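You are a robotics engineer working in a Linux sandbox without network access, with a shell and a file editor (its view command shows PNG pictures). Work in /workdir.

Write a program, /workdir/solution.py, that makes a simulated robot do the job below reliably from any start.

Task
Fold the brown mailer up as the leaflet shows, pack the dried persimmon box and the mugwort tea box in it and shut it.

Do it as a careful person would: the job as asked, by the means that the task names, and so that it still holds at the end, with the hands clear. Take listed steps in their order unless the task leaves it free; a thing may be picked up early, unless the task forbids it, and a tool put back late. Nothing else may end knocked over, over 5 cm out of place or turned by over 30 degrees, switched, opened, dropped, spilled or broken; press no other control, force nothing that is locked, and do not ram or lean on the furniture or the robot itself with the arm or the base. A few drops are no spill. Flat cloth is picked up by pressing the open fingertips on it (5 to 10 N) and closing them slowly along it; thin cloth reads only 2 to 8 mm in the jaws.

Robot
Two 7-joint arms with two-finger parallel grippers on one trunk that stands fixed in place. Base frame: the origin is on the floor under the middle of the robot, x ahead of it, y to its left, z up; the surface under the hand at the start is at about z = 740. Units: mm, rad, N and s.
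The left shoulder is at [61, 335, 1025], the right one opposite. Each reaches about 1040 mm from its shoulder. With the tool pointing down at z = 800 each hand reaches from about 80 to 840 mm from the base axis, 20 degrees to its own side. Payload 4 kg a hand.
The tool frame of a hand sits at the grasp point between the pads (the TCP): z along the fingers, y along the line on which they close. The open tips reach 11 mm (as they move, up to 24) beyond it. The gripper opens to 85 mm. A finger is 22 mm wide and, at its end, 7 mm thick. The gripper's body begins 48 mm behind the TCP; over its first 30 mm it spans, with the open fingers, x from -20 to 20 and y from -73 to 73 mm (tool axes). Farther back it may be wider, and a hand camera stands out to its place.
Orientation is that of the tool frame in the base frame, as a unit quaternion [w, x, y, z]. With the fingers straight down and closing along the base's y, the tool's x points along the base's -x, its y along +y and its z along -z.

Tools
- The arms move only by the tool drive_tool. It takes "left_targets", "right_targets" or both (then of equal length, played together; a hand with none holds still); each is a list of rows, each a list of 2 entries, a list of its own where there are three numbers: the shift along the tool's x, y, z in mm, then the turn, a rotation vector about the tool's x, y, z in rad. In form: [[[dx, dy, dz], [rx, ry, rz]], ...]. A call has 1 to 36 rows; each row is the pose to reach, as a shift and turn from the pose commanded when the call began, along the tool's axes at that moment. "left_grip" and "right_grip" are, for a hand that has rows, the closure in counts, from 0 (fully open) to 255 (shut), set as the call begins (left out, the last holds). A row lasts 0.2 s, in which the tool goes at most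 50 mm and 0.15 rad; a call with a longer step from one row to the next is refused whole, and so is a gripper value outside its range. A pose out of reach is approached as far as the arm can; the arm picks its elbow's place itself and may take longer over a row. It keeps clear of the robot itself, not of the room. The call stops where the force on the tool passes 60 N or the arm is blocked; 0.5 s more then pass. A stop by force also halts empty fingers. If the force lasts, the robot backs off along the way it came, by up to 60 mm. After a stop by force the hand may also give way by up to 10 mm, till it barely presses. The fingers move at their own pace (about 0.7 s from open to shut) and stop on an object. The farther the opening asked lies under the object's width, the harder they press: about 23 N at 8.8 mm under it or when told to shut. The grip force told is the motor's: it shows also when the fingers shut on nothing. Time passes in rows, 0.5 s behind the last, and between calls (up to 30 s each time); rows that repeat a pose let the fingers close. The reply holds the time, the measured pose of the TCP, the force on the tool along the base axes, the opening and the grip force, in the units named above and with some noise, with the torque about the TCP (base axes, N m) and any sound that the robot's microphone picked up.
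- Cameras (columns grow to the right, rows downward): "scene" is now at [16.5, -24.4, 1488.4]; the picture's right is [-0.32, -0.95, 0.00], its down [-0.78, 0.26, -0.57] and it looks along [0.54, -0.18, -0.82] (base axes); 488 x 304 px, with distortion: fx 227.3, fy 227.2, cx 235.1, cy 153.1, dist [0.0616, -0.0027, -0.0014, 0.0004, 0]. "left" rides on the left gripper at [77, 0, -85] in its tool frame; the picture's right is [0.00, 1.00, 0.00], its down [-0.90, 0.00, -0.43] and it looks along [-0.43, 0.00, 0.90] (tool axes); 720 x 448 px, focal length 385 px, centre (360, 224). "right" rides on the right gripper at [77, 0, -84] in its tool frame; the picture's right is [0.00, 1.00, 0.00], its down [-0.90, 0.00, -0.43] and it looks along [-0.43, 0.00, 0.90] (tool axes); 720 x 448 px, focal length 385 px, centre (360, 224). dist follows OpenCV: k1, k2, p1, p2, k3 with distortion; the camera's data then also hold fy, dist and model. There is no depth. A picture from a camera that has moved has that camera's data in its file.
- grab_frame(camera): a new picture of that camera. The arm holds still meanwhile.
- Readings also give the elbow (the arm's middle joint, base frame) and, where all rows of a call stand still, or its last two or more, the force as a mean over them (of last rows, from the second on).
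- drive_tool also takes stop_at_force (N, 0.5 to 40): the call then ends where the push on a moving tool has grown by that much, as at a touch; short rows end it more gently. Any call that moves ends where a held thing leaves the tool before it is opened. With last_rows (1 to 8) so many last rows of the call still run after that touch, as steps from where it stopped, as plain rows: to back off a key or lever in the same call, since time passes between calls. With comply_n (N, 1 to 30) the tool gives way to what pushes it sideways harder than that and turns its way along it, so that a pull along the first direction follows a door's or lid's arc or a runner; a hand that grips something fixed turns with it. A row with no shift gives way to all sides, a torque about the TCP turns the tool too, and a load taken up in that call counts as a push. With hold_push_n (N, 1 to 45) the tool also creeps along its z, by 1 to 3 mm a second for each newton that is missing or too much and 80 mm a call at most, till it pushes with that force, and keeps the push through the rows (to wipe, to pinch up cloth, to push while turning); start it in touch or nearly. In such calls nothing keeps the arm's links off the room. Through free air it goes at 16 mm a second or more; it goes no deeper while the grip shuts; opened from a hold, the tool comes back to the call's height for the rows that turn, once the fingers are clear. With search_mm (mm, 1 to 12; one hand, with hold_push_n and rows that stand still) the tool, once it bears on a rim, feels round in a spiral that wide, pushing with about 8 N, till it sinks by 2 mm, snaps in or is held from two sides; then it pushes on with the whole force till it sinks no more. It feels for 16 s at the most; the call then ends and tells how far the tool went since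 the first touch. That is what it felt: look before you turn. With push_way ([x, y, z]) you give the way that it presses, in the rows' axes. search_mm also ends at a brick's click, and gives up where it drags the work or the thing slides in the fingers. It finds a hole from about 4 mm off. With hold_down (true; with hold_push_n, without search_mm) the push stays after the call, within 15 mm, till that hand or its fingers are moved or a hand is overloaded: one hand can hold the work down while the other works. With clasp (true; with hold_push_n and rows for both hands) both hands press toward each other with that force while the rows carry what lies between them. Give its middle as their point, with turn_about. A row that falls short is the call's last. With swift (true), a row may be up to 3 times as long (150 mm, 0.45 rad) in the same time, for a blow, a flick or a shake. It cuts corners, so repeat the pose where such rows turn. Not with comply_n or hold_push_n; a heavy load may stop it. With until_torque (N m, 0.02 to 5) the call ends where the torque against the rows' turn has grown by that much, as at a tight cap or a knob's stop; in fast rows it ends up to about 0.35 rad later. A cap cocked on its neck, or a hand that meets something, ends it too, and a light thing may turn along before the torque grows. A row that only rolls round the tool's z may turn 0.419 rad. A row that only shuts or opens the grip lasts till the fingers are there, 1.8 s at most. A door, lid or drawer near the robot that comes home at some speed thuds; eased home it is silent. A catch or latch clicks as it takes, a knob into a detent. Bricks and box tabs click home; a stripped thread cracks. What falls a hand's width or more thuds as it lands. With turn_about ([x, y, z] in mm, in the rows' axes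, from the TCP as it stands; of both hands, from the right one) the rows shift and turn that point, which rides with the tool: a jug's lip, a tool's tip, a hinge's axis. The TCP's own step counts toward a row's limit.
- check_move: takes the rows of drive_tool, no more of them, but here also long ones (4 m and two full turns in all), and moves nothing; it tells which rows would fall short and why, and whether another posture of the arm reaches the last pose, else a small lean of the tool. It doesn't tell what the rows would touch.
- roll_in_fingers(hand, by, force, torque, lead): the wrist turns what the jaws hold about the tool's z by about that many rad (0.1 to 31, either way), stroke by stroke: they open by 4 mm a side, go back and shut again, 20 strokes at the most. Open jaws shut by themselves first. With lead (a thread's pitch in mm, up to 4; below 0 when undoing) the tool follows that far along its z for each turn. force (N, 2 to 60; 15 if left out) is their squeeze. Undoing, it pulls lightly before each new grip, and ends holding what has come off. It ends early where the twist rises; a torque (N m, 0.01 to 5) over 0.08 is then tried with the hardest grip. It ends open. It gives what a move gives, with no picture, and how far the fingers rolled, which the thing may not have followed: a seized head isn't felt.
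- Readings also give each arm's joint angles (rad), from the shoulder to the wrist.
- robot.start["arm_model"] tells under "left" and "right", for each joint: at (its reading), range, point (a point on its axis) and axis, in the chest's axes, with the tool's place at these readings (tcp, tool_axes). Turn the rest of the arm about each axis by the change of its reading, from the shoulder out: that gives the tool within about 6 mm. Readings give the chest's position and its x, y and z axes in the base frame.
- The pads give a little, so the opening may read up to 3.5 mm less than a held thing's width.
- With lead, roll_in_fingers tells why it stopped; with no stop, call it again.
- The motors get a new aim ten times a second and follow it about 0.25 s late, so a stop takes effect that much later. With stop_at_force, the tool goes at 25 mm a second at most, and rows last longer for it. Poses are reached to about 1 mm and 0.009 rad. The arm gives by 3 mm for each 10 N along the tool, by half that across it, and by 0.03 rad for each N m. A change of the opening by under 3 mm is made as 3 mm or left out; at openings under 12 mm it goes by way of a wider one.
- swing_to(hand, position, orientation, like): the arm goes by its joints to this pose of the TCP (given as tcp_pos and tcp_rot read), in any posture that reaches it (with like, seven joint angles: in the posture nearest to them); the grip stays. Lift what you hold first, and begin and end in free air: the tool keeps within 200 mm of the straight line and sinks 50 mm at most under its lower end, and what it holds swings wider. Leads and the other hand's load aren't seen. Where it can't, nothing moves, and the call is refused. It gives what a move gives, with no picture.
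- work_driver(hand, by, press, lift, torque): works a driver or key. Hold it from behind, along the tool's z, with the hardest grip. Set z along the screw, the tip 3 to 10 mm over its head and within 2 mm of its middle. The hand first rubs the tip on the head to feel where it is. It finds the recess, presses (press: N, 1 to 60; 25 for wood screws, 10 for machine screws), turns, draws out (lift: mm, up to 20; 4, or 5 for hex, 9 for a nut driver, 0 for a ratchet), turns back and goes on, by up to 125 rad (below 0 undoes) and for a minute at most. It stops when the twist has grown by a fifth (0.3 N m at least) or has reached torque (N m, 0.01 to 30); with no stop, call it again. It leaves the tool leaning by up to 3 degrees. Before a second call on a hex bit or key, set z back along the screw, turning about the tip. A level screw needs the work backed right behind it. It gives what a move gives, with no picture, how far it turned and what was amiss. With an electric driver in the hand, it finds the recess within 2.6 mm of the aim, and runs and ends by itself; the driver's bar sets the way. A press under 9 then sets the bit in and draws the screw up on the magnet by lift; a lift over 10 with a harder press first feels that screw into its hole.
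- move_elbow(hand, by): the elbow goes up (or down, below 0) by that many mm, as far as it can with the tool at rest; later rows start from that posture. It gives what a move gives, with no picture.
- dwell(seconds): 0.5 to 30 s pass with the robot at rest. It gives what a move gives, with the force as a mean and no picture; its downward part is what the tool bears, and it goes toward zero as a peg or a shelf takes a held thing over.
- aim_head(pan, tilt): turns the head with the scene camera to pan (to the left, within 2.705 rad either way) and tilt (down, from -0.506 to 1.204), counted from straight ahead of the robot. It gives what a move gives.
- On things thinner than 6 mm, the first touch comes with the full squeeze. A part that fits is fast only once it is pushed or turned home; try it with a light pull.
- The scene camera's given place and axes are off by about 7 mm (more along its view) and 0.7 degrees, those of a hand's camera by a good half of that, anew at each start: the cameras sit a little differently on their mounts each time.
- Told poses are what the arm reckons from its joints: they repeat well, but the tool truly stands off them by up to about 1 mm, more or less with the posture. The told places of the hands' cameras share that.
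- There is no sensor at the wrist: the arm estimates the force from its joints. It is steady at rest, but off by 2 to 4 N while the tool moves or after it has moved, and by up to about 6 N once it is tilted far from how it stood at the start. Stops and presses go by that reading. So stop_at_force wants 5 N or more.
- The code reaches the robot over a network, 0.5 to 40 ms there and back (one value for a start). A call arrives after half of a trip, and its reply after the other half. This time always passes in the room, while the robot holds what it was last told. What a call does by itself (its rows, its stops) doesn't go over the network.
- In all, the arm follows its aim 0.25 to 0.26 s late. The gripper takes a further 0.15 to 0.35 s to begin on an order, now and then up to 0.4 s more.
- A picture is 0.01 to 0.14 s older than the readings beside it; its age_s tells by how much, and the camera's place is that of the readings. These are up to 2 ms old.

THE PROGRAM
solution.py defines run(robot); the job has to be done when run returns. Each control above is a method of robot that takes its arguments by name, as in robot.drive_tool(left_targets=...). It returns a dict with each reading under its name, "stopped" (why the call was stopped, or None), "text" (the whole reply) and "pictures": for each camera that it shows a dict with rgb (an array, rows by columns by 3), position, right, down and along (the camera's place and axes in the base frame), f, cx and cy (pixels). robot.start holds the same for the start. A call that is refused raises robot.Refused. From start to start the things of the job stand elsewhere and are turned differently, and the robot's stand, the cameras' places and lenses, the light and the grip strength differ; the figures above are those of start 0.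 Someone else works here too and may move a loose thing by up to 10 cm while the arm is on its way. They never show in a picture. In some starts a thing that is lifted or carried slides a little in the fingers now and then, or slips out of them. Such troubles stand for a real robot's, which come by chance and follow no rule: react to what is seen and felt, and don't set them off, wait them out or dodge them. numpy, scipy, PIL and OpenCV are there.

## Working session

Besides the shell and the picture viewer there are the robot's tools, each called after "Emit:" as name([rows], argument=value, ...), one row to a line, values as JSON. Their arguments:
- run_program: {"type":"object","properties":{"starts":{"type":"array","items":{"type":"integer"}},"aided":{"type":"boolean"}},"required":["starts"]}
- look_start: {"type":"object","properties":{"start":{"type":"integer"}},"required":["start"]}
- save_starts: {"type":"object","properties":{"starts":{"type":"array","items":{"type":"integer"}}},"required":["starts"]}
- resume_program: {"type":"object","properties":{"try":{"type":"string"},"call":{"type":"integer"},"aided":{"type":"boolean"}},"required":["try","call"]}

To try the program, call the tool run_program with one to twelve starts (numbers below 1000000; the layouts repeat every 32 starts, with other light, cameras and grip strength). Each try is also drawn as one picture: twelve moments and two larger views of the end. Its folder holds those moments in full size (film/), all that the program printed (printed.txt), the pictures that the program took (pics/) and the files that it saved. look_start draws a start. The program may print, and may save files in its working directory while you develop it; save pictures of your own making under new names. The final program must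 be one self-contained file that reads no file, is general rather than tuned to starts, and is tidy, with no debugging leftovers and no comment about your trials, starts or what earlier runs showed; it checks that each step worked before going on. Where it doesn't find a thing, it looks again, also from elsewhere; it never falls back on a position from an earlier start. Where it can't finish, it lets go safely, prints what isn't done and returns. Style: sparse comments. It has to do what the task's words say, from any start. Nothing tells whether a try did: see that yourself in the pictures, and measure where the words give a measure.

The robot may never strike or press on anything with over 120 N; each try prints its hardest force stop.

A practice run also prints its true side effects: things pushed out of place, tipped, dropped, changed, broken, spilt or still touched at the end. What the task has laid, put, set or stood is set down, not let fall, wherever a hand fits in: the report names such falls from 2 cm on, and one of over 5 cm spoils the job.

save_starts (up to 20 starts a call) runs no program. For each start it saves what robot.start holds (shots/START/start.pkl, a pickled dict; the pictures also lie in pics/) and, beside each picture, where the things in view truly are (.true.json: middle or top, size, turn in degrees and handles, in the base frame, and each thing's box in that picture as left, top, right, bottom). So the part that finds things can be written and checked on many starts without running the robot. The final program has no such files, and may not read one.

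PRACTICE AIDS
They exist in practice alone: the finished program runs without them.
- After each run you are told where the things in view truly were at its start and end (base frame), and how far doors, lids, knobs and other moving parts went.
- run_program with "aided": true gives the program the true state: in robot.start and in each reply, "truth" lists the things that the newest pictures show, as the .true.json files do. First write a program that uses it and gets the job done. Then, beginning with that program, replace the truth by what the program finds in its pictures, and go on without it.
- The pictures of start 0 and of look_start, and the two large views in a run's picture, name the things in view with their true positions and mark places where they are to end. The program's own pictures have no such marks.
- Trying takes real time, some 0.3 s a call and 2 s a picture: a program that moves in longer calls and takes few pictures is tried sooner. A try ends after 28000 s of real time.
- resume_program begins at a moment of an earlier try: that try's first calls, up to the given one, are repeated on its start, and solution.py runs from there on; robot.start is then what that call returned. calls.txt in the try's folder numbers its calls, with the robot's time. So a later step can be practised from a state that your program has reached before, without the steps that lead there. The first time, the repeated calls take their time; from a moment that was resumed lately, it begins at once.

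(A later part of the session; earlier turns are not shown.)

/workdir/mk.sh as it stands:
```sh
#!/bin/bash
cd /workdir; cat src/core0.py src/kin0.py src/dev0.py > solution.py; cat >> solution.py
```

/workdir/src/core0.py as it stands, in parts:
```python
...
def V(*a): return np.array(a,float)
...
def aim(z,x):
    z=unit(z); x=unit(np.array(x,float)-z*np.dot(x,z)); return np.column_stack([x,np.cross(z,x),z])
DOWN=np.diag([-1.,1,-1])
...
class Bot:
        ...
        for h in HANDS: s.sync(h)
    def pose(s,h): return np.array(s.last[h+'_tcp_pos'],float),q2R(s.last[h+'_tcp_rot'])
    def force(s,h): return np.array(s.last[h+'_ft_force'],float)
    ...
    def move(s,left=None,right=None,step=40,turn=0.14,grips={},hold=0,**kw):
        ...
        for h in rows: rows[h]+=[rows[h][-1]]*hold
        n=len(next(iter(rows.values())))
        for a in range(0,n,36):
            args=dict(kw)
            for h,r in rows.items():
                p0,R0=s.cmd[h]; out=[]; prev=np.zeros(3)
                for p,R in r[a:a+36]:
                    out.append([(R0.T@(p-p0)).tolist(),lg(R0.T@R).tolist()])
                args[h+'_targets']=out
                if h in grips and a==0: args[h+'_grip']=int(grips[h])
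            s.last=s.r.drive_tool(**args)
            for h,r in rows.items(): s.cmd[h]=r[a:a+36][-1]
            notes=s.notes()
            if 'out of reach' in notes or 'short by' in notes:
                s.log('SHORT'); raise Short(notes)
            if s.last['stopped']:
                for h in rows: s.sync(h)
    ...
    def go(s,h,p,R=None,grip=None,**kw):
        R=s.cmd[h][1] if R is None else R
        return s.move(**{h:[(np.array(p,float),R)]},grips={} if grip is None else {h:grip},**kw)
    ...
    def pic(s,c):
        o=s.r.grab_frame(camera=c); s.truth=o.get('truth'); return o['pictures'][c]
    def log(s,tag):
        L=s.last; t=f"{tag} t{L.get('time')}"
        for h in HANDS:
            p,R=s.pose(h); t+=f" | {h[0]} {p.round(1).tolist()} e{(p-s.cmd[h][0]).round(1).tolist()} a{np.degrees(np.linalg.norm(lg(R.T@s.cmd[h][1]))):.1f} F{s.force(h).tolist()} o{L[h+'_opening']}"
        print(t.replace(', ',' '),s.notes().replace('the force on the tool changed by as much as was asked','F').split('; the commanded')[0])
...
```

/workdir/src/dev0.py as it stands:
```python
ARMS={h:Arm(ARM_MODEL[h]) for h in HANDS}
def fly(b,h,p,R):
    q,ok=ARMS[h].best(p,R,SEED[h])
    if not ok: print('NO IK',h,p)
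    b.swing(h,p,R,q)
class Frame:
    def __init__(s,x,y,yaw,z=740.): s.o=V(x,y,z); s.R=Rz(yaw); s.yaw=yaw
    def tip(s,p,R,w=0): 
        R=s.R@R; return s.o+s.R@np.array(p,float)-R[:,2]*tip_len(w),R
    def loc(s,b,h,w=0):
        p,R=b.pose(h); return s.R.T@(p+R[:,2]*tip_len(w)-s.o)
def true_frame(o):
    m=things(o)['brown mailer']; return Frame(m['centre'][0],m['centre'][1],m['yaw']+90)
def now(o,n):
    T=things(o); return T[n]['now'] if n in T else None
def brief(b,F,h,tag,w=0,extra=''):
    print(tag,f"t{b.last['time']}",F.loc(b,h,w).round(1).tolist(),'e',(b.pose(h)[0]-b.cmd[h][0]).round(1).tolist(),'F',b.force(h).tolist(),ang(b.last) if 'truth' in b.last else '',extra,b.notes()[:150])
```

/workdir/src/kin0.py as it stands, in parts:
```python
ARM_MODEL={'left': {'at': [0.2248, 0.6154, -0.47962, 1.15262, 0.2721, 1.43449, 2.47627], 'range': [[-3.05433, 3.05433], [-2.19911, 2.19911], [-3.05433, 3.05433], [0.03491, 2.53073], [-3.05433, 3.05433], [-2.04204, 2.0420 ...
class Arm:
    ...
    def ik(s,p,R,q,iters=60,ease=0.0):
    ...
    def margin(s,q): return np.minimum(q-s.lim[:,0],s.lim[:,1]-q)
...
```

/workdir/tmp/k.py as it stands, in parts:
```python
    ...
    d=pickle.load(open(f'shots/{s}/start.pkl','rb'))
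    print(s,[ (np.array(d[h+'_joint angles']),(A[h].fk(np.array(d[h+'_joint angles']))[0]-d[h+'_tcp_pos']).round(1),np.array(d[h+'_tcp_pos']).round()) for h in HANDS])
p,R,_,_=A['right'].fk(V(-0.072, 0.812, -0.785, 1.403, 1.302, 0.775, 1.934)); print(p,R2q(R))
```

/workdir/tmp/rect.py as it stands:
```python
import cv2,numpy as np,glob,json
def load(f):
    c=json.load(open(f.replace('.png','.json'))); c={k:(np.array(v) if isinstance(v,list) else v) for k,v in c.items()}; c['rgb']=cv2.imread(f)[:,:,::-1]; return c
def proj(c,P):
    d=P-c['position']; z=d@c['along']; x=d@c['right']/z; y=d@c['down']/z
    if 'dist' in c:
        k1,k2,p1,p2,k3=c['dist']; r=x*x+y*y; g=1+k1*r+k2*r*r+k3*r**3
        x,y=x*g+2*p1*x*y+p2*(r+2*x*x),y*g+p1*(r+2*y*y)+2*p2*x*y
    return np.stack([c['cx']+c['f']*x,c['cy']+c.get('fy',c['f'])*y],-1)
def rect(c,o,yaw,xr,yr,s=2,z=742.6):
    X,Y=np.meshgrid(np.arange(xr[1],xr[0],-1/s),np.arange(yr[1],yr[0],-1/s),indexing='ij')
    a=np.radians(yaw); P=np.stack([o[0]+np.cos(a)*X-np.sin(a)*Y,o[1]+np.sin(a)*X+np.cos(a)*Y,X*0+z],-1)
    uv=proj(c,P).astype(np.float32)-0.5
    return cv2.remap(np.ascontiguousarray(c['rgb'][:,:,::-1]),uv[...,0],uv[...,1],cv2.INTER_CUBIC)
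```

```bash
cd /workdir; ./mk.sh <<'E'
def run(robot):
    b=Bot(robot); F=true_frame(robot.start)
    RL=aim([0,0,-1],[1,0,0])
    b.go('left',V(450,350,1000))
    fly(b,'right',*F.tip([-145,-60,150],DOWN))
    fly(b,'left',*F.tip([50,50,120],RL,85))
    b.move(left=[F.tip([50,50,10],RL,85)],right=[F.tip([-145,-60,30],DOWN)],grips={'right':255})
    b.move(left=[F.tip([50,50,-18],RL,85)],step=5)
    Y=-60
    b.move(right=[F.tip([-140,Y,8],DOWN)])
    b.move(right=[F.tip([-140,Y,0],DOWN)],step=3)
    b.move(right=[F.tip([-123,Y,0],DOWN)],step=2); brief(b,F,'right','edge')
    for z in(3,6,9,12,16,20,25,30):
        b.move(right=[F.tip([-123+62.5-np.sqrt(62.5**2-z*z),Y,z],DOWN)],step=1); brief(b,F,'right','z%d'%z,0,now(b.last,'front wall'))
    b.move(right=[F.tip([-140,Y,25],DOWN)],step=5); brief(b,F,'right','rel',0,now(b.last,'front wall'))
    b.pic('right')
    if now(b.last,'front wall')<8: return
    b.move(right=[F.tip([-140,Y,2],DOWN)],step=10)
    b.move(right=[F.tip([-126,Y,2],DOWN)],step=3)
    b.move(right=[F.tip([-120,Y,15],DOWN),F.tip([-105,Y,35],DOWN),F.tip([-95,Y,40],DOWN)],step=3); brief(b,F,'right','up')
    b.move(right=[F.tip([-140,Y,40],DOWN)],step=8); brief(b,F,'right','rel')
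    b.move(right=[F.tip([-68,Y,40],DOWN)],step=5); brief(b,F,'right','90')
    b.move(right=[F.tip([-140,Y,40],DOWN)],step=8); brief(b,F,'right','rel')
    b.last=robot.dwell(seconds=10); brief(b,F,'right','rel')
    b.move(right=[F.tip([-50,Y,40],DOWN)],step=5); brief(b,F,'right','115')
    b.move(right=[F.tip([-140,Y,40],DOWN)],step=8); brief(b,F,'right','rel')
    b.last=robot.dwell(seconds=10); brief(b,F,'right','rel')
    b.pic('scene')
E
```

```text
(no output)
```

Emit:
run_program(starts=[13], aided=true)

```text
start 13: the program ran to its end; ended at 36 s after 18 calls; force stops 0; side effects: parcel is still touched; parcel back is still touched; picture: runs/010_start13/film.png
truly, at the start (base frame, mm): brown mailer middle [582.0, -53.0, 741.0], turned -91.0 degrees; dried persimmon box middle [680.0, 295.0, 750.0], turned -90.0 degrees; brown mailer inside top [586.0, -53.0, 743.0], turned -91.0 degrees; mugwort tea box middle [677.0, -338.0, 749.0], turned -88.0 degrees; brown mailer right front ear middle [490.0, -172.0, 741.0], turned to -0.0 degrees (shut 90.0, open 0.0); brown mailer right inner wall middle [578.0, -252.0, 741.0], turned to 0.0 degrees (shut 90.0, open 0.0); brown mailer left inner wall middle [585.0, 147.0, 741.0], turned to 0.0 degrees (shut 90.0, open 0.0); brown mailer right wall top middle [579.0, -217.0, 741.0], turned to 0.0 degrees (shut 90.0, open 0.0); brown mailer right outer wall middle [579.0, -182.0, 741.0], turned to -0.0 degrees (shut 90.0, open 0.0); brown mailer left wall top middle [585.0, 112.0, 741.0], turned to 0.0 degrees (shut 90.0, open 0.0); brown mailer left front ear middle [495.0, 70.0, 741.0], turned to -0.0 degrees (shut 90.0, open 0.0); brown mailer left outer wall middle [584.0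, 77.0, 741.0], turned to -0.0 degrees (shut 90.0, open 0.0); brown mailer front wall middle [491.0, -51.0, 741.0], turned to 0.0 degrees (shut 90.0, open 0.0); brown mailer right back ear middle [669.0, -175.0, 741.0], turned to 0.0 degrees (shut 90.0, open 0.0); brown mailer left back ear middle [673.0, 67.0, 741.0], turned to 0.0 degrees (shut 90.0, open 0.0); brown mailer back wall middle [672.0, -54.0, 741.0], turned to -0.0 degrees (shut 90.0, open 0.0)
truly, at the end (base frame, mm): brown mailer middle [587.0, -55.0, 741.0], turned -90.0 degrees; dried persimmon box middle [680.0, 295.0, 750.0], turned -90.0 degrees; brown mailer inside top [591.0, -55.0, 743.0], turned -90.0 degrees; mugwort tea box middle [677.0, -338.0, 749.0], turned -88.0 degrees; brown mailer back wall middle [677.0, -55.0, 741.0], turned to 0.0 degrees (shut 90.0, open 0.0); brown mailer left back ear middle [676.0, 66.0, 742.0], turned to 0.0 degrees (shut 90.0, open 0.0); brown mailer front wall middle [497.0, -55.0, 742.0], turned to 1.0 degrees (shut 90.0, open 0.0); brown mailer left outer wall middle [587.0, 75.0, 742.0], turned to 0.0 degrees (shut 90.0, open 0.0); brown mailer right front ear middle [497.0, -176.0, 742.0], turned to 0.0 degrees (shut 90.0, open 0.0); brown mailer left wall top middle [587.0, 110.0, 742.0], turned to -0.0 degrees (shut 90.0, open 0.0); brown mailer lid middle [766.0, -55.0, 742.0], turned to -0.0 degrees (shut 90.0, open 0.0); brown mailer left lid wing middle [767.0, 55.0, 742.0], turned to 0.0 degrees (shut 90.0, open 0.0); brown mailer left front ear middle [498.0, 67.0, 742.0], turned to 0.0 degrees (shut 90.0, open 0.0); brown mailer left inner wall middle [587.0, 144.0, 742.0], turned to -0.0 degrees (shut 90.0, open 0.0); brown mailer right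 outer wall middle [587.0, -185.0, 742.0], turned to 0.0 degrees (shut 90.0, open 0.0); brown mailer right back ear middle [676.0, -176.0, 742.0], turned to 0.0 degrees (shut 90.0, open 0.0)
truly, parts that move: brown mailer right front ear turns from 90 (shut) to 0 (open) degrees: -0 at the start, -0 to -0 on the way, 0 at the end; brown mailer right inner wall turns from 90 (shut) to 0 (open) degrees: 0 at the start, 0 to 0 on the way, 0 at the end; brown mailer left inner wall turns from 90 (shut) to 0 (open) degrees: 0 at the start, 0 to 0 on the way, -0 at the end; brown mailer right wall top turns from 90 (shut) to 0 (open) degrees: 0 at the start, 0 to 0 on the way, -0 at the end; brown mailer right outer wall turns from 90 (shut) to 0 (open) degrees: -0 at the start, -0 to -0 on the way, 0 at the end; brown mailer left wall top turns from 90 (shut) to 0 (open) degrees: 0 at the start, 0 to 0 on the way, -0 at the end; brown mailer left front ear turns from 90 (shut) to 0 (open) degrees: -0 at the start, -0 to -0 on the way, 0 at the end; brown mailer left outer wall turns from 90 (shut) to 0 (open) degrees: -0 at the start, -0 to -0 on the way, 0 at the end
edge t22.5 [-127.2, -60.4, 0.2] e [-4.0, -0.2, 0.2] F [-7.1, -1.3, 3.5]  M[586.0, -54.0, 741.0] -90.0 0  
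z3 t23.8 [-126.6, -60.9, 1.6] e [-3.4, -0.8, -1.4] F [-4.3, -2.1, 2.1] fw=1 M[586.0, -55.0, 742.0] -90.0 0 1.4 
z6 t25.1 [-126.1, -60.7, 4.3] e [-3.2, -0.6, -1.7] F [-2.8, -1.9, 0.4] fw=3 M[587.0, -55.0, 742.0] -90.0 0 3.4 
z9 t26.4 [-123.0, -60.3, 9.2] e [-0.7, -0.3, 0.2] F [0.2, 0.2, 0.7] fw=1 M[587.0, -55.0, 741.0] -90.0 0 1.0 
z12 t27.8 [-121.7, -59.9, 12.6] e [0.1, 0.1, 0.6] F [1.2, 0.5, 0.1] fw=1 M[587.0, -55.0, 741.0] -90.0 0 1.0 
z16 t29.3 [-121.0, -59.7, 16.3] e [-0.2, 0.3, 0.3] F [-0.1, -0.3, 0.5] fw=1 M[587.0, -55.0, 741.0] -90.0 0 1.0 
z20 t30.8 [-120.0, -59.7, 20.1] e [-0.4, 0.3, 0.1] F [-0.9, 0.6, 1.0] fw=1 M[587.0, -55.0, 741.0] -90.0 0 1.0 
z25 t32.5 [-118.3, -59.8, 25.0] e [-0.6, 0.1, -0.0] F [0.2, 0.5, 0.6] fw=1 M[587.0, -55.0, 741.0] -90.0 0 1.0 
z30 t34.2 [-116.0, -60.0, 30.5] e [-0.7, -0.0, 0.5] F [0.0, -1.9, 2.2] fw=1 M[587.0, -55.0, 741.0] -90.0 0 1.0 
rel t36.0 [-140.2, -60.0, 25.6] e [-0.3, -0.1, 0.6] F [1.5, 0.7, 1.7] fw=1 M[587.0, -55.0, 741.0] -90.0 0 1.0
```

```bash
cd /workdir; ./mk.sh <<'E'
def run(robot):
    b=Bot(robot); F=true_frame(robot.start)
    RL=aim([0,0,-1],[1,0,0]); RR=aim([1,0,-1],[1,0,1])
    b.go('left',V(450,350,1000))
    fly(b,'right',*F.tip([-200,-60,150],RR))
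    fly(b,'left',*F.tip([50,50,120],RL,85))
    b.move(left=[F.tip([50,50,10],RL,85)],right=[F.tip([-220,-60,50],RR)],grips={'right':255})
    b.move(left=[F.tip([50,50,-3],RL,85),F.tip([-30,50,-3],RL,85)],step=10); brief(b,F,'left','drag',85)
    b.move(left=[F.tip([-30,50,10],RL,85)]); F=true_frame(b.last); print(F.o,F.yaw)
    b.move(left=[F.tip([40,50,10],RL,85)]);b.move(left=[F.tip([40,50,-8],RL,85)],step=5)
    Y=-60
    b.move(right=[F.tip([-150,Y,-32],RR),F.tip([-108,Y,-32],RR)],step=10); brief(b,F,'right','under')
    for z in(-28,-24,-20,-16,-10,-4,2,10):
        b.move(right=[F.tip([-108,Y,z],RR)],step=3); brief(b,F,'right','z%d'%z,0,now(b.last,'front wall'))
    for z in(4,-4,-12,-20,-30):
        b.move(right=[F.tip([-108,Y,z],RR)],step=3); brief(b,F,'right','z%d'%z,0,now(b.last,'front wall'))
    b.move(right=[F.tip([-108,Y,10],RR),F.tip([-90,Y,30],RR)],step=5); brief(b,F,'right','up')
    b.move(right=[F.tip([-140,Y,0],RR)],step=8); brief(b,F,'right','rel')
    b.move(right=[F.tip([-90,Y,20],RR),F.tip([-68,Y,40],RR)],step=5); brief(b,F,'right','90')
    b.move(right=[F.tip([-140,Y,20],RR)],step=8); brief(b,F,'right','rel')
    b.last=robot.dwell(seconds=10); brief(b,F,'right','rel')
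    b.move(right=[F.tip([-70,Y,40],RR),F.tip([-45,Y,42],RR)],step=5); brief(b,F,'right','115')
    b.move(right=[F.tip([-140,Y,40],RR)],step=8); brief(b,F,'right','rel')
    b.last=robot.dwell(seconds=10); brief(b,F,'right','rel')
    b.pic('scene')
E
```

```text
(no output)
```

Emit:
run_program(starts=[13], aided=true)

```text
start 13: the program ran to its end; ended at 93 s after 31 calls; force stops 1, the hardest at 63 N; side effects: parcel is still touched; picture: runs/011_start13/film.png
truly, at the start (base frame, mm): brown mailer middle [582.0, -53.0, 741.0], turned -91.0 degrees; dried persimmon box middle [680.0, 295.0, 750.0], turned -90.0 degrees; brown mailer inside top [586.0, -53.0, 743.0], turned -91.0 degrees; mugwort tea box middle [677.0, -338.0, 749.0], turned -88.0 degrees; brown mailer right front ear middle [490.0, -172.0, 741.0], turned to -0.0 degrees (shut 90.0, open 0.0); brown mailer right inner wall middle [578.0, -252.0, 741.0], turned to 0.0 degrees (shut 90.0, open 0.0); brown mailer left inner wall middle [585.0, 147.0, 741.0], turned to 0.0 degrees (shut 90.0, open 0.0); brown mailer right wall top middle [579.0, -217.0, 741.0], turned to 0.0 degrees (shut 90.0, open 0.0); brown mailer right outer wall middle [579.0, -182.0, 741.0], turned to -0.0 degrees (shut 90.0, open 0.0); brown mailer left wall top middle [585.0, 112.0, 741.0], turned to 0.0 degrees (shut 90.0, open 0.0); brown mailer left front ear middle [495.0, 70.0, 741.0], turned to -0.0 degrees (shut 90.0, open 0.0); brown mailer left outer wall middle [584.0, 77.0, 741.0], turned to -0.0 degrees (shut 90.0, open 0.0); brown mailer front wall middle [491.0, -51.0, 741.0], turned to 0.0 degrees (shut 90.0, open 0.0); brown mailer right back ear middle [669.0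, -175.0, 741.0], turned to 0.0 degrees (shut 90.0, open 0.0); brown mailer left back ear middle [673.0, 67.0, 741.0], turned to 0.0 degrees (shut 90.0, open 0.0); brown mailer back wall middle [672.0, -54.0, 741.0], turned to -0.0 degrees (shut 90.0, open 0.0)
truly, at the end (base frame, mm): brown mailer middle [540.0, -56.0, 741.0], turned -85.0 degrees; dried persimmon box middle [680.0, 295.0, 750.0], turned -90.0 degrees; brown mailer inside top [544.0, -56.0, 743.0], turned -85.0 degrees; brown mailer back wall middle [630.0, -48.0, 741.0], turned to -0.0 degrees (shut 90.0, open 0.0); brown mailer left back ear middle [618.0, 72.0, 742.0], turned to 0.2 degrees (shut 90.0, open 0.0); brown mailer left outer wall middle [529.0, 73.0, 742.0], turned to 0.2 degrees (shut 90.0, open 0.0); brown mailer front wall middle [450.0, -64.0, 742.0], turned to 0.1 degrees (shut 90.0, open 0.0); brown mailer left wall top middle [526.0, 108.0, 742.0], turned to -0.0 degrees (shut 90.0, open 0.0); brown mailer right front ear middle [462.0, -184.0, 742.0], turned to 0.0 degrees (shut 90.0, open 0.0); brown mailer left front ear middle [441.0, 57.0, 742.0], turned to 0.0 degrees (shut 90.0, open 0.0); brown mailer lid middle [719.0, -41.0, 742.0], turned to 0.1 degrees (shut 90.0, open 0.0); brown mailer left inner wall middle [523.0, 142.0, 742.0], turned to -0.0 degrees (shut 90.0, open 0.0); brown mailer left lid wing middle [710.0, 69.0, 742.0], turned to 0.2 degrees (shut 90.0, open 0.0); brown mailer right back ear middle [639.0, -169.0, 742.0], turned to 0.1 degrees (shut 90.0, open 0.0); brown mailer right outer wall middle [551.0, -186.0, 742.0], turned to -0.0 degrees (shut 90.0, open 0.0); brown mailer right lid wing middle [729.0, -151.0, 742.0], turned to 0.0 degrees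 (shut 90.0, open 0.0)
truly, parts that move: brown mailer right front ear turns from 90 (shut) to 0 (open) degrees: -0 at the start, -0 to 0.1 on the way, 0 at the end; brown mailer right inner wall turns from 90 (shut) to 0 (open) degrees: 0 at the start, 0 to 0 on the way, 0 at the end; brown mailer left inner wall turns from 90 (shut) to 0 (open) degrees: 0 at the start, 0 to 0 on the way, -0 at the end; brown mailer right wall top turns from 90 (shut) to 0 (open) degrees: 0 at the start, 0 to 0 on the way, 0 at the end; brown mailer right outer wall turns from 90 (shut) to 0 (open) degrees: -0 at the start, -0 to -0 on the way, -0 at the end; brown mailer left wall top turns from 90 (shut) to 0 (open) degrees: 0 at the start, 0 to 0 on the way, -0 at the end; brown mailer left front ear turns from 90 (shut) to 0 (open) degrees: -0 at the start, -0 to -0 on the way, 0 at the end; brown mailer left outer wall turns from 90 (shut) to 0 (open) degrees: -0 at the start, -0 to 0.6 on the way, 0.2 at the end
59.9, -21.9] e [-8.7, -0.1, -5.4] F [-15.2, -0.9, -8.9]  M[530.0, -54.0, 741.0] -89.0 0 0.1 
z-10 t44.6 [-117.1, -60.4, -16.8] e [-8.5, -0.5, -6.3] F [-14.9, -1.3, -11.3] fw=2 M[530.0, -54.0, 741.0] -89.0 0 2.2 
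z-4 t45.6 [-117.3, -59.9, -11.1] e [-8.7, -0.1, -6.6] F [-15.5, -2.4, -9.5] fw=6 M[530.0, -54.0, 742.0] -89.0 0 6.0 
z2 t46.5 [-109.5, -61.5, 0.3] e [-1.3, -1.4, -1.6] F [-2.1, -2.5, -3.1] bw=2 fw=10 M[534.0, -55.0, 744.0] -87.0 3 10.2 
z10 t47.6 [-108.3, -61.2, 8.3] e [-0.2, -1.1, -1.6] F [-0.3, -2.4, -1.7] bw=5 fw=11 low=1 M[534.0, -55.0, 746.0] -87.0 5 11.2 
z4 t48.5 [-108.8, -60.7, 2.8] e [-0.7, -0.6, -1.1] F [-1.0, -2.6, -0.1] bw=3 fw=11 low=1 M[534.0, -55.0, 745.0] -87.0 3 11.2 
z-4 t49.6 [-108.9, -60.9, -0.0] e [-0.9, -0.7, 3.9] F [-3.1, -4.3, 8.5] bw=2 fw=10 low=1 M[534.0, -55.0, 744.0] -87.0 2 10.5 
z-12 t50.8 [-108.9, -60.7, -0.1] e [-1.2, -0.6, 11.5] F [-9.0, -8.7, 26.4] bw=2 fw=10 low=1 M[534.0, -55.0, 744.0] -87.0 2 10.2 
z-20 t51.9 [-110.1, -60.3, -0.8] e [-2.7, -0.2, 18.6] F [-15.2, -10.1, 42.6] bw=2 fw=9 low=1 M[534.0, -55.0, 744.0] -87.0 2 9.3 
z-30 t53.2 [-110.0, -60.6, -0.7] e [0.0, 0.0, 0.0] F [-3.9, -1.7, 2.6] bw=3 fw=4 low=1 M[537.0, -55.0, 745.0] -86.0 3 3.8 stops so far: 1, the hardest at 63 N / stopped in row 4 (right hand): the force on the tool passed its limit at 63 N (the readings are from after the 
up t55.5 [-91.2, -59.9, 28.4] e [-1.1, -0.0, -1.5] F [-4.5, -1.9, -1.5] bw=12 fw=12 low=1 M[544.0, -57.0, 754.0] -84.0 12  stops so far: 1, the hardest at 63 N
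rel t57.6 [-139.0, -59.2, -0.8] e [1.0, 0.7, -0.8] F [1.3, -0.7, 1.4]  M[540.0, -56.0, 741.0] -85.0 0  stops so far: 1, the hardest at 63 N
90 t61.6 [-66.7, -59.4, 39.5] e [1.4, 0.5, -0.5] F [1.3, -0.4, 0.3]  M[540.0, -56.0, 741.0] -85.0 0  stops so far: 1, the hardest at 63 N
rel t64.3 [-138.1, -58.5, 19.0] e [1.9, 1.5, -1.0] F [0.6, -2.2, 0.5]  M[540.0, -56.0, 741.0] -85.0 0  stops so far: 1, the hardest at 63 N
rel t74.8 [-138.2, -58.6, 19.1] e [1.8, 1.5, -0.9] F [1.2, -1.9, -0.3]  M[540.0, -56.0, 741.0] -85.0 0  stops so far: 1, the hardest at 63 N
115 t79.5 [-44.1, -59.5, 40.9] e [0.9, 0.6, -1.1] F [3.0, -0.6, -0.5]  M[540.0, -56.0, 741.0] -85.0 0  stops so far: 1, the hardest at 63 N
rel t82.6 [-138.2, -57.5, 39.0] e [1.8, 2.5, -1.0] F [3.2, -0.9, -0.2]  M[540.0, -56.0, 741.0] -85.0 0  stops so far: 1, the hardest at 63 N
rel t93.1 [-138.2, -57.6, 39.0] e [1.8, 2.5, -1.0] F [3.2, -1.0, -0.1]  M[540.0, -56.0, 741.0] -85.0 0  stops so far: 1, the hardest at 63 N
```

```bash
cd /workdir; head -8 runs/011_start13/printed.txt
```

```text
drag t34.0 [-27.0, 49.6, 1.9] e [2.9, -0.5, 4.9] F [1.3, -0.3, 4.4]  M[530.0, -53.0, 741.0] -89.0 0  
[529. -53. 740.] 1.0
under t40.0 [-117.1, -59.5, -32.6] e [-8.8, 0.3, -0.3] F [-16.8, -1.2, 2.0]  M[530.0, -54.0, 741.0] -89.0 0  
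z-28 t41.0 [-117.2, -59.5, -32.6] e [-8.8, 0.3, -4.2] F [-15.1, 0.1, -5.3]  M[530.0, -54.0, 741.0] -89.0 0 0.1 
z-24 t41.9 [-117.4, -59.5, -30.0] e [-8.9, 0.3, -5.5] F [-13.0, -1.0, -7.7]  M[530.0, -54.0, 741.0] -89.0 0 0.1 
z-20 t42.8 [-117.4, -59.8, -26.0] e [-8.9, -0.0, -5.5] F [-13.6, -1.0, -8.5]  M[530.0, -54.0, 741.0] -89.0 0 0.1 
z-16 t43.7 [-117.3, -59.9, -21.9] e [-8.7, -0.1, -5.4] F [-15.2, -0.9, -8.9]  M[530.0, -54.0, 741.0] -89.0 0 0.1 
z-10 t44.6 [-117.1, -60.4, -16.8] e [-8.5, -0.5, -6.3] F [-14.9, -1.3, -11.3] fw=2 M[530.0, -54.0, 741.0] -89.0 0 2.2 
```

```bash
cd /workdir; ./mk.sh <<'E'
def run(robot):
    b=Bot(robot); F=true_frame(robot.start)
    RL=aim([0,0,-1],[1,0,0]); RR=aim([1,0,-1],[1,0,1])
    b.go('left',V(450,350,1000))
    fly(b,'right',*F.tip([-200,-70,150],RR))
    fly(b,'left',*F.tip([50,20,120],RL,85))
    b.move(left=[F.tip([50,20,10],RL,85)],right=[F.tip([-240,-70,50],RR)],grips={'right':255})
    b.move(left=[F.tip([50,20,-10],RL,85)],step=10)
    for x in(30,0,-35): b.move(left=[F.tip([x,20,-10],RL,85)],step=10); brief(b,F,'left','drag',85)
    b.move(left=[F.tip([-30,20,10],RL,85)]); F=true_frame(b.last); print(F.o,F.yaw)
    if F.o[0]>512: return
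    b.move(left=[F.tip([15,50,10],RL,85)]);b.move(left=[F.tip([15,50,-15],RL,85)],step=5)
    Y=-70
    b.move(right=[F.tip([-150,Y,-22],RR),F.tip([-118,Y,-22],RR)],step=10); brief(b,F,'right','under')
    for z in(-10,0,10,20):
        b.move(right=[F.tip([-118+(z+22)/2,Y,z],RR)],step=3); brief(b,F,'right','z%d'%z)
    b.move(right=[F.tip([-140,Y,1],RR)],step=8); brief(b,F,'right','rel')
    b.move(right=[F.tip([-140,Y,-22],RR),F.tip([-118,Y,-22],RR),F.tip([-97,Y,20],RR),F.tip([-80,Y,30],RR)],step=5); brief(b,F,'right','up')
    b.move(right=[F.tip([-68,Y,40],RR)],step=5); brief(b,F,'right','90')
    b.move(right=[F.tip([-90,Y,20],RR),F.tip([-140,Y,10],RR)],step=8); brief(b,F,'right','rel')
    b.last=robot.dwell(seconds=10); brief(b,F,'right','rel')
    b.move(right=[F.tip([-90,Y,20],RR),F.tip([-70,Y,40],RR),F.tip([-45,Y,42],RR)],step=5); brief(b,F,'right','115')
    b.move(right=[F.tip([-140,Y,30],RR)],step=8); brief(b,F,'right','rel')
    b.last=robot.dwell(seconds=10); brief(b,F,'right','rel')
    b.move(right=[F.tip([-70,Y,40],RR),F.tip([-45,Y,42],RR),F.tip([-30,Y,36],RR)],step=5); brief(b,F,'right','135')
    b.move(right=[F.tip([-45,Y,42],RR),F.tip([-140,Y,30],RR)],step=8); brief(b,F,'right','rel')
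    b.last=robot.dwell(seconds=10); brief(b,F,'right','rel')
    b.pic('scene')
E
```

```text
(no output)
```

Emit:
run_program(starts=[13], aided=true)

```text
start 13: the program crashed; ended at 31 s after 4 calls; force stops 0; side effects: none; picture: runs/012_start13/film.png
truly, at the start (base frame, mm): brown mailer middle [582.0, -53.0, 741.0], turned -91.0 degrees; dried persimmon box middle [680.0, 295.0, 750.0], turned -90.0 degrees; brown mailer inside top [586.0, -53.0, 743.0], turned -91.0 degrees; mugwort tea box middle [677.0, -338.0, 749.0], turned -88.0 degrees; brown mailer right front ear middle [490.0, -172.0, 741.0], turned to -0.0 degrees (shut 90.0, open 0.0); brown mailer right inner wall middle [578.0, -252.0, 741.0], turned to 0.0 degrees (shut 90.0, open 0.0); brown mailer left inner wall middle [585.0, 147.0, 741.0], turned to 0.0 degrees (shut 90.0, open 0.0); brown mailer right wall top middle [579.0, -217.0, 741.0], turned to 0.0 degrees (shut 90.0, open 0.0); brown mailer right outer wall middle [579.0, -182.0, 741.0], turned to -0.0 degrees (shut 90.0, open 0.0); brown mailer left wall top middle [585.0, 112.0, 741.0], turned to 0.0 degrees (shut 90.0, open 0.0); brown mailer left front ear middle [495.0, 70.0, 741.0], turned to -0.0 degrees (shut 90.0, open 0.0); brown mailer left outer wall middle [584.0, 77.0, 741.0], turned to -0.0 degrees (shut 90.0, open 0.0); brown mailer front wall middle [491.0, -51.0, 741.0], turned to 0.0 degrees (shut 90.0, open 0.0); brown mailer right back ear middle [669.0, -175.0, 741.0], turned to 0.0 degrees (shut 90.0, open 0.0); brown mailer left back ear middle [673.0, 67.0, 741.0], turned to 0.0 degrees (shut 90.0, open 0.0); brown mailer back wall middle [672.0, -54.0, 741.0], turned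 to -0.0 degrees (shut 90.0, open 0.0)
truly, at the end (base frame, mm): brown mailer middle [582.0, -53.0, 741.0], turned -91.0 degrees; dried persimmon box middle [680.0, 295.0, 750.0], turned -90.0 degrees; brown mailer inside top [586.0, -53.0, 743.0], turned -91.0 degrees; mugwort tea box middle [677.0, -338.0, 749.0], turned -88.0 degrees; brown mailer back wall middle [672.0, -54.0, 741.0], turned to -0.0 degrees (shut 90.0, open 0.0); brown mailer left back ear middle [673.0, 67.0, 741.0], turned to 0.0 degrees (shut 90.0, open 0.0); brown mailer left outer wall middle [584.0, 77.0, 741.0], turned to -0.0 degrees (shut 90.0, open 0.0); brown mailer lid middle [761.0, -56.0, 741.0], turned to -0.0 degrees (shut 90.0, open 0.0); brown mailer front wall middle [491.0, -51.0, 741.0], turned to 0.0 degrees (shut 90.0, open 0.0); brown mailer right back ear middle [669.0, -175.0, 741.0], turned to 0.0 degrees (shut 90.0, open 0.0); brown mailer left wall top middle [585.0, 112.0, 741.0], turned to 0.0 degrees (shut 90.0, open 0.0); brown mailer right outer wall middle [579.0, -182.0, 741.0], turned to -0.0 degrees (shut 90.0, open 0.0); brown mailer left lid wing middle [764.0, 55.0, 741.0], turned to 0.0 degrees (shut 90.0, open 0.0); brown mailer left front ear middle [495.0, 70.0, 741.0], turned to -0.0 degrees (shut 90.0, open 0.0); brown mailer right lid wing middle [760.0, -166.0, 741.0], turned to 0.0 degrees (shut 90.0, open 0.0); brown mailer left inner wall middle [585.0, 147.0, 741.0], turned to 0.0 degrees (shut 90.0, open 0.0)
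truly, parts that move: brown mailer right front ear turns from 90 (shut) to 0 (open) degrees: -0 at the start, -0 to -0 on the way, -0 at the end; brown mailer right inner wall turns from 90 (shut) to 0 (open) degrees: 0 at the start, 0 to 0 on the way, 0 at the end; brown mailer left inner wall turns from 90 (shut) to 0 (open) degrees: 0 at the start, 0 to 0 on the way, 0 at the end; brown mailer right wall top turns from 90 (shut) to 0 (open) degrees: 0 at the start, 0 to 0 on the way, 0 at the end; brown mailer right outer wall turns from 90 (shut) to 0 (open) degrees: -0 at the start, -0 to -0 on the way, -0 at the end; brown mailer left wall top turns from 90 (shut) to 0 (open) degrees: 0 at the start, 0 to 0 on the way, 0 at the end; brown mailer left front ear turns from 90 (shut) to 0 (open) degrees: -0 at the start, -0 to -0 on the way, -0 at the end; brown mailer left outer wall turns from 90 (shut) to 0 (open) degrees: -0 at the start, -0 to -0 on the way, -0 at the end
SHORT t31.4 | l [632.6 -33.8 798.4] e[0.3 0.1 37.2] a0.2 F[0.2 -0.8 -0.7] o85.2 | r [349.2 -118.7 871.3] e[25.5 -0.2 64.2] a0.3 F[1.2 -1.0 -0.7] o0.0 right hand out of reach, approached as far as the arm can: row 2 (row 2: joint 4 at its end (1 is at the shoulder); short by 33.0 mm and 0.0 rad)
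Traceback (most recent call last):
  File "solution.py", line 135, in run
    b.move(left=[F.tip([50,20,10],RL,85)],right=[F.tip([-240,-70,50],RR)],grips={'right':255})
    ~~~~~~^^^^^^^^^^^^^^^^^^^^^^^^^^^^^^^^^^^^^^^^^^^^^^^^^^^^^^^^^^^^^^^^^^^^^^^^^^^^^^^^^^^^
  File "solution.py", line 55, in move
    s.log('SHORT'); raise Short(notes)
                    ^^^^^^^^^^^^^^^^^^
<run_path>.Short: right hand out of reach, approached as far as the arm can: row 2 (row 2: joint 4 at its end (1 is at the shoulder); short by 33.0 mm and 0.0 rad)
```

```bash
cd /workdir; sed -i 's/RR=aim(\[1,0,-1\],\[1,0,1\])/RR=aim([0.6,0,-1],[1,0,1])/; s/F.tip(\[-240,-70,50\],RR)/F.tip([-215,-70,60],RR)/' solution.py
cat > tmp/mock.py <<'E'
import sys,pickle,numpy as np,json,runpy
np.set_printoptions(precision=2,suppress=True,linewidth=150)
G={}; exec(open('/workdir/src/core0.py').read(),G); exec(open('/workdir/src/kin0.py').read(),G)
class Mock:
    class Refused(Exception): pass
    def __init__(s,n):
        s.start=pickle.load(open(f'/workdir/shots/{n}/start.pkl','rb')); th={}
        for c in ('scene','left','right'):
            for t in json.load(open(f'/workdir/shots/{n}/pics/000_{c}.true.json'))['things']: th[t['name']]=t
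        s.start['truth']=list(th.values()); s.A={h:G['Arm'](G['ARM_MODEL'][h]) for h in('left','right')}
        s.q={h:np.array(s.start[h+'_joint angles']) for h in s.A}; s.n=0; s.t=0
        s.c={h:(np.array(s.start[h+'_tcp_pos']),G['q2R'](s.start['%s_tcp_rot'%h])) for h in s.A}; s.o={h:85. for h in s.A}
    def reply(s):
        d=dict(s.start); d['text']=''; d['time']=round(s.t,1); s.n+=1
        for h in s.A: d[h+'_tcp_pos']=s.c[h][0].tolist(); d[h+'_tcp_rot']=G['R2q'](s.c[h][1]); d[h+'_joint angles']=s.q[h].tolist(); d[h+'_opening']=s.o[h]
        return d
    def drive_tool(s,**k):
        for h in s.A:
            if h+'_grip' in k: s.o[h]=85*(1-k[h+'_grip']/255)
            p0,R0=s.c[h]; worst=(9,0)
            for d,w in k.get(h+'_targets',[]):
                s.c[h]=(p0+R0@d,R0@G['rv'](w)); s.q[h],e=s.A[h].ik(*s.c[h],s.q[h]); m=s.A[h].margin(s.q[h])
                worst=min(worst,(m.min() if e<1 else -1,int(m.argmin())+1))
            if worst[0]<0.12: print('!!! call',s.n+1,h,'margin %.2f joint %d'%worst,s.c[h][0],s.q[h],file=sys.stderr)
        return s.reply()
    def swing_to(s,hand,position,orientation,like=None):
        s.c[hand]=(np.array(position),G['q2R'](orientation)); s.q[hand],e=s.A[hand].ik(*s.c[hand],like if like else s.q[hand])
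        if e>1: print('!!! swing',hand,position,file=sys.stderr)
        return s.reply()
    def __getattr__(s,n): return lambda **k:s.reply()
if __name__=='__main__': runpy.run_path('/workdir/solution.py')['run'](Mock(int(sys.argv[1])))
E
sed 's/if F.o\[0\]>512: return/F=Frame(500,-53,0)/' -i solution.py; python3 tmp/mock.py 13 >/dev/null; sed 's/F=Frame(500,-53,0)/if F.o[0]>512: return/' -i solution.py
```

```text
!!! call 1 left margin 0.06 joint 7 [ 450.  350. 1000.] [-0.54  0.31 -0.64  1.71  0.2   1.18  2.99]
!!! call 4 right margin 0.06 joint 4 [ 353.35 -119.02  820.77] [ 0.7   0.53 -0.4   2.47  1.75  0.67 -2.73]
!!! call 12 right margin 0.00 joint 7 [ 369.54 -123.    738.77] [ 0.47  0.96 -0.65  2.47  2.07  1.07 -2.94]
!!! call 13 right margin 0.06 joint 4 [ 375.54 -123.    750.77] [ 0.44  0.91 -0.66  2.46  2.03  1.03 -2.89]
!!! call 14 right margin 0.07 joint 4 [ 380.54 -123.    760.77] [ 0.43  0.87 -0.67  2.45  2.01  0.99 -2.84]
!!! call 15 right margin 0.08 joint 4 [ 385.54 -123.    770.77] [ 0.41  0.83 -0.67  2.44  1.97  0.96 -2.79]
!!! call 16 right margin 0.09 joint 4 [ 390.54 -123.    780.77] [ 0.39  0.79 -0.68  2.43  1.94  0.92 -2.74]
!!! call 17 right margin 0.02 joint 4 [ 347.54 -123.    761.77] [ 0.52  0.88 -0.7   2.51  1.97  1.06 -2.95]
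!!! call 18 right margin 0.02 joint 4 [ 407.54 -123.    790.77] [ 0.35  0.74 -0.66  2.39  1.91  0.86 -2.65]
!!! call 20 right margin 0.02 joint 4 [ 347.54 -123.    770.77] [ 0.51  0.84 -0.7   2.51  1.94  1.03 -2.93]
!!! call 22 right margin 0.03 joint 4 [ 442.54 -123.    802.77] [ 0.28  0.7  -0.63  2.31  1.86  0.77 -2.48]
!!! call 23 right margin 0.03 joint 4 [ 347.54 -123.    790.77] [ 0.5   0.76 -0.72  2.5   1.86  0.97 -2.85]
!!! call 25 right margin 0.03 joint 4 [ 457.54 -123.    796.77] [ 0.27  0.73 -0.62  2.28  1.88  0.76 -2.46]
!!! call 26 right margin 0.03 joint 4 [ 347.54 -123.    790.77] [ 0.5   0.76 -0.72  2.5   1.86  0.97 -2.85]
```

```bash
cd /workdir; sed -i 's/for x in(30,0,-35)/for x in(30,0,-15)/; s/F.tip(\[-30,20,10\]/F.tip([-12,20,10]/; s/V(450,350,1000)/V(450,300,1000)/' solution.py
sed 's/if F.o\[0\]>512: return/F=Frame(550,-60,0)/' -i solution.py; python3 tmp/mock.py 14 >/dev/null; sed 's/F=Frame(550,-60,0)/if F.o[0]>560: return/' -i solution.py
python3 - <<'E'
import sys; sys.path.insert(0,'/workdir/tmp')
from rect import *
for s in range(32):
    c=load(f'/workdir/shots/{s}/pics/000_scene.png')
    a=rect(c,(0,0),0,(350,600),(-150,150),1,740).astype(float)
    g=(a[...,0]>0.85*a[...,2]).mean(1)
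    a=rect(c,(0,0),0,(350,600),(300,400),1,740).astype(float); r=np.median(a[...,0]/a[...,2],axis=1)
    print(s,600-np.argmin(r[5:]-r[:-5])-2,end=' | ')
E
```

```text
0 446 | 1 411 | 2 410 | 3 490 | 4 429 | 5 438 | 6 477 | 7 434 | 8 414 | 9 405 | 10 414 | 11 476 | 12 414 | 13 420 | 14 493 | 15 421 | 16 354 | 17 420 | 18 428 | 19 434 | 20 471 | 21 422 | 22 430 | 23 438 | 24 444 | 25 440 | 26 452 | 27 487 | 28 426 | 29 417 | 30 433 | 31 433 | !!! call 1 left margin 0.11 joint 7 [ 450.  300. 1000.] [-0.26  0.28 -0.42  1.72  0.12  1.17  2.94]
!!! call 12 right margin 0.01 joint 7 [ 419.54 -130.    738.77] [ 0.54  0.84 -0.32  2.39  2.23  0.76 -2.96]
!!! call 13 right margin 0.11 joint 7 [ 425.54 -130.    750.77] [ 0.54  0.79 -0.31  2.38  2.19  0.71 -2.91]
!!! call 17 right margin 0.09 joint 4 [ 397.54 -130.    761.77] [ 0.59  0.76 -0.33  2.44  2.15  0.74 -2.95]
!!! call 18 right margin 0.03 joint 7 [ 457.54 -130.    790.77] [ 0.54  0.65 -0.21  2.3   2.04  0.51 -2.67]
!!! call 20 right margin 0.09 joint 4 [ 397.54 -130.    770.77] [ 0.6   0.72 -0.32  2.44  2.12  0.7  -2.92]
!!! call 22 right margin 0.10 joint 4 [ 492.54 -130.    802.77] [ 0.53  0.62 -0.13  2.21  1.94  0.41 -2.5 ]
!!! call 23 right margin 0.09 joint 4 [ 397.54 -130.    790.77] [ 0.62  0.64 -0.29  2.44  2.04  0.64 -2.84]
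!!! call 25 right margin 0.10 joint 4 [ 507.54 -130.    796.77] [ 0.52  0.65 -0.12  2.18  1.95  0.39 -2.48]
!!! call 26 right margin 0.09 joint 4 [ 397.54 -130.    790.77] [ 0.62  0.64 -0.29  2.44  2.04  0.64 -2.84]
<stdin>:7: RuntimeWarning: invalid value encountered in divide
```

Emit:
run_program(starts=[14], aided=true)

```text
start 14: the program ran to its end; ended at 102 s after 28 calls; force stops 0; side effects: parcel is still touched; picture: runs/013_start14/film.png
truly, at the start (base frame, mm): brown mailer middle [610.0, -60.0, 741.0], turned -93.0 degrees; dried persimmon box middle [730.0, 345.0, 750.0], turned -90.0 degrees; brown mailer inside top [614.0, -61.0, 743.0], turned -93.0 degrees; mugwort tea box middle [730.0, -325.0, 749.0], turned -90.0 degrees; brown mailer right front ear middle [514.0, -176.0, 741.0], turned to -0.0 degrees (shut 90.0, open 0.0); brown mailer right wall top middle [601.0, -225.0, 741.0], turned to 0.0 degrees (shut 90.0, open 0.0); brown mailer right outer wall middle [603.0, -190.0, 741.0], turned to -0.0 degrees (shut 90.0, open 0.0); brown mailer right inner wall middle [599.0, -259.0, 741.0], turned to 0.0 degrees (shut 90.0, open 0.0); brown mailer front wall middle [520.0, -55.0, 741.0], turned to 0.0 degrees (shut 90.0, open 0.0); brown mailer right back ear middle [692.0, -186.0, 741.0], turned to 0.0 degrees (shut 90.0, open 0.0); brown mailer left inner wall middle [622.0, 139.0, 741.0], turned to 0.0 degrees (shut 90.0, open 0.0); brown mailer left front ear middle [528.0, 66.0, 741.0], turned to -0.0 degrees (shut 90.0, open 0.0); brown mailer left wall top middle [620.0, 104.0, 741.0], turned to 0.0 degrees (shut 90.0, open 0.0); brown mailer left outer wall middle [618.0, 69.0, 741.0], turned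 to -0.0 degrees (shut 90.0, open 0.0); brown mailer back wall middle [701.0, -66.0, 741.0], turned to -0.0 degrees (shut 90.0, open 0.0); brown mailer right lid wing middle [784.0, -181.0, 741.0], turned to 0.0 degrees (shut 90.0, open 0.0)
truly, at the end (base frame, mm): brown mailer middle [562.0, -63.0, 741.0], turned -90.0 degrees; dried persimmon box middle [730.0, 345.0, 750.0], turned -90.0 degrees; brown mailer inside top [566.0, -63.0, 743.0], turned -90.0 degrees; mugwort tea box middle [730.0, -325.0, 749.0], turned -90.0 degrees; brown mailer left outer wall middle [563.0, 67.0, 742.0], turned to 0.1 degrees (shut 90.0, open 0.0); brown mailer back wall middle [652.0, -63.0, 741.0], turned to 0.0 degrees (shut 90.0, open 0.0); brown mailer left back ear middle [652.0, 58.0, 742.0], turned to 0.3 degrees (shut 90.0, open 0.0); brown mailer front wall middle [489.0, -62.0, 769.0], turned to 63.3 degrees (shut 90.0, open 0.0); brown mailer right front ear middle [489.0, -183.0, 769.0], turned to 0.3 degrees (shut 90.0, open 0.0); brown mailer left front ear middle [490.0, 59.0, 769.0], turned to 0.3 degrees (shut 90.0, open 0.0); brown mailer left wall top middle [563.0, 102.0, 742.0], turned to -0.0 degrees (shut 90.0, open 0.0); brown mailer left inner wall middle [563.0, 136.0, 742.0], turned to -0.0 degrees (shut 90.0, open 0.0); brown mailer lid middle [741.0, -64.0, 742.0], turned to -0.0 degrees (shut 90.0, open 0.0); brown mailer left lid wing middle [743.0, 47.0, 742.0], turned to 0.2 degrees (shut 90.0, open 0.0); brown mailer right outer wall middle [561.0, -193.0, 742.0], turned to 0.0 degrees (shut 90.0, open 0.0); brown mailer right back ear middle [650.0, -184.0, 742.0], turned to 0.0 degrees (shut 90.0, open 0.0)
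truly, parts that move: brown mailer right front ear turns from 90 (shut) to 0 (open) degrees: -0 at the start, -0 to 0.4 on the way, 0.3 at the end; brown mailer right wall top turns from 90 (shut) to 0 (open) degrees: 0 at the start, 0 to 0 on the way, -0 at the end; brown mailer right outer wall turns from 90 (shut) to 0 (open) degrees: -0 at the start, -0 to 0.2 on the way, 0 at the end; brown mailer right inner wall turns from 90 (shut) to 0 (open) degrees: 0 at the start, 0 to 0 on the way, -0 at the end; brown mailer front wall turns from 90 (shut) to 0 (open) degrees: 0 at the start, 0 to 127.3 on the way, 63.3 at the end; brown mailer right back ear turns from 90 (shut) to 0 (open) degrees: 0 at the start, 0 to 0 on the way, 0 at the end; brown mailer left inner wall turns from 90 (shut) to 0 (open) degrees: 0 at the start, 0 to 0 on the way, -0 at the end; brown mailer left front ear turns from 90 (shut) to 0 (open) degrees: -0 at the start, -0 to 0.3 on the way, 0.3 at the end
drag t29.0 [36.2, 19.5, 1.5] e [6.0, -0.7, 11.5] F [3.6, 0.8, 11.0]  M[598.0, -61.0, 741.0] -93.0 0  
drag t30.1 [6.0, 20.2, 0.6] e [5.9, -0.1, 10.6] F [2.4, 0.9, 11.2]  M[571.0, -60.0, 741.0] -92.0 0  
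drag t31.0 [-8.2, 20.0, 0.3] e [6.6, -0.4, 10.3] F [3.1, -0.2, 10.3]  M[558.0, -61.0, 741.0] -91.0 0  
[556. -60. 740.] -1.0
under t37.2 [-119.8, -69.8, -22.2] e [-1.7, 0.3, -0.2] F [-3.3, -0.9, 0.6] fw=1 M[557.0, -61.0, 741.0] -91.0 0  
z-10 t38.7 [-116.1, -71.3, -12.0] e [-4.0, -1.2, -2.0] F [-5.6, -3.3, -2.5] fw=10 M[559.0, -62.0, 741.0] -91.0 0  
z0 t40.0 [-111.8, -71.7, -2.3] e [-4.6, -1.6, -2.2] F [-6.9, -3.6, -2.7] fw=19 M[561.0, -62.0, 741.0] -90.0 0  
z10 t41.3 [-106.2, -71.1, 8.4] e [-4.1, -1.0, -1.6] F [-6.1, -3.3, -1.8] fw=31 M[561.0, -62.0, 741.0] -90.0 0  
z20 t42.6 [-99.1, -70.5, 18.4] e [-2.0, -0.4, -1.6] F [-1.3, -1.4, -3.1] fw=42 M[561.0, -62.0, 741.0] -90.0 0  
rel t44.3 [-141.1, -69.3, 1.7] e [-1.0, 0.7, 0.7] F [0.3, -1.4, 0.4] fw=18 M[561.0, -62.0, 741.0] -90.0 0  
up t49.6 [-83.8, -69.3, 29.5] e [-3.6, 0.8, -0.5] F [-7.5, -1.2, -0.7] fw=60 M[561.0, -62.0, 741.0] -90.0 0  
90 t51.0 [-71.0, -69.4, 37.9] e [-2.8, 0.6, -2.1] F [-4.9, -1.0, 0.0] fw=79 M[562.0, -62.0, 741.0] -90.0 0  
rel t53.7 [-140.8, -69.3, 10.6] e [-0.8, 0.7, 0.5] F [1.0, -0.7, -0.4] fw=38 M[562.0, -62.0, 741.0] -90.0 0  
rel t64.2 [-141.0, -69.4, 10.3] e [-0.9, 0.6, 0.3] F [1.1, -0.6, -0.1] fw=38 M[562.0, -62.0, 741.0] -90.0 0  
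115 t69.3 [-47.5, -69.0, 42.0] e [-2.4, 1.0, 0.0] F [-4.8, -1.0, -1.2] fw=108 M[562.0, -62.0, 741.0] -90.0 0  
rel t72.2 [-141.2, -70.0, 30.4] e [-1.2, 0.0, 0.3] F [0.5, -1.0, 1.3] fw=53 M[562.0, -62.0, 741.0] -90.0 0  
rel t82.7 [-140.8, -70.0, 30.4] e [-0.8, 0.0, 0.4] F [0.5, -1.1, 1.4] fw=53 M[562.0, -63.0, 741.0] -90.0 0  
135 t88.2 [-32.2, -68.8, 36.2] e [-2.1, 1.1, 0.2] F [-4.8, -0.3, -0.1] fw=127 M[562.0, -63.0, 741.0] -90.0 0  
rel t91.7 [-141.0, -69.7, 29.8] e [-1.0, 0.3, -0.2] F [-0.2, -0.4, 0.2] fw=63 M[562.0, -63.0, 741.0] -90.0 0  
rel t102.2 [-140.9, -69.6, 30.1] e [-0.8, 0.4, 0.1] F [-0.4, -0.3, 0.7] fw=63 M[562.0, -63.0, 741.0] -90.0 0
```

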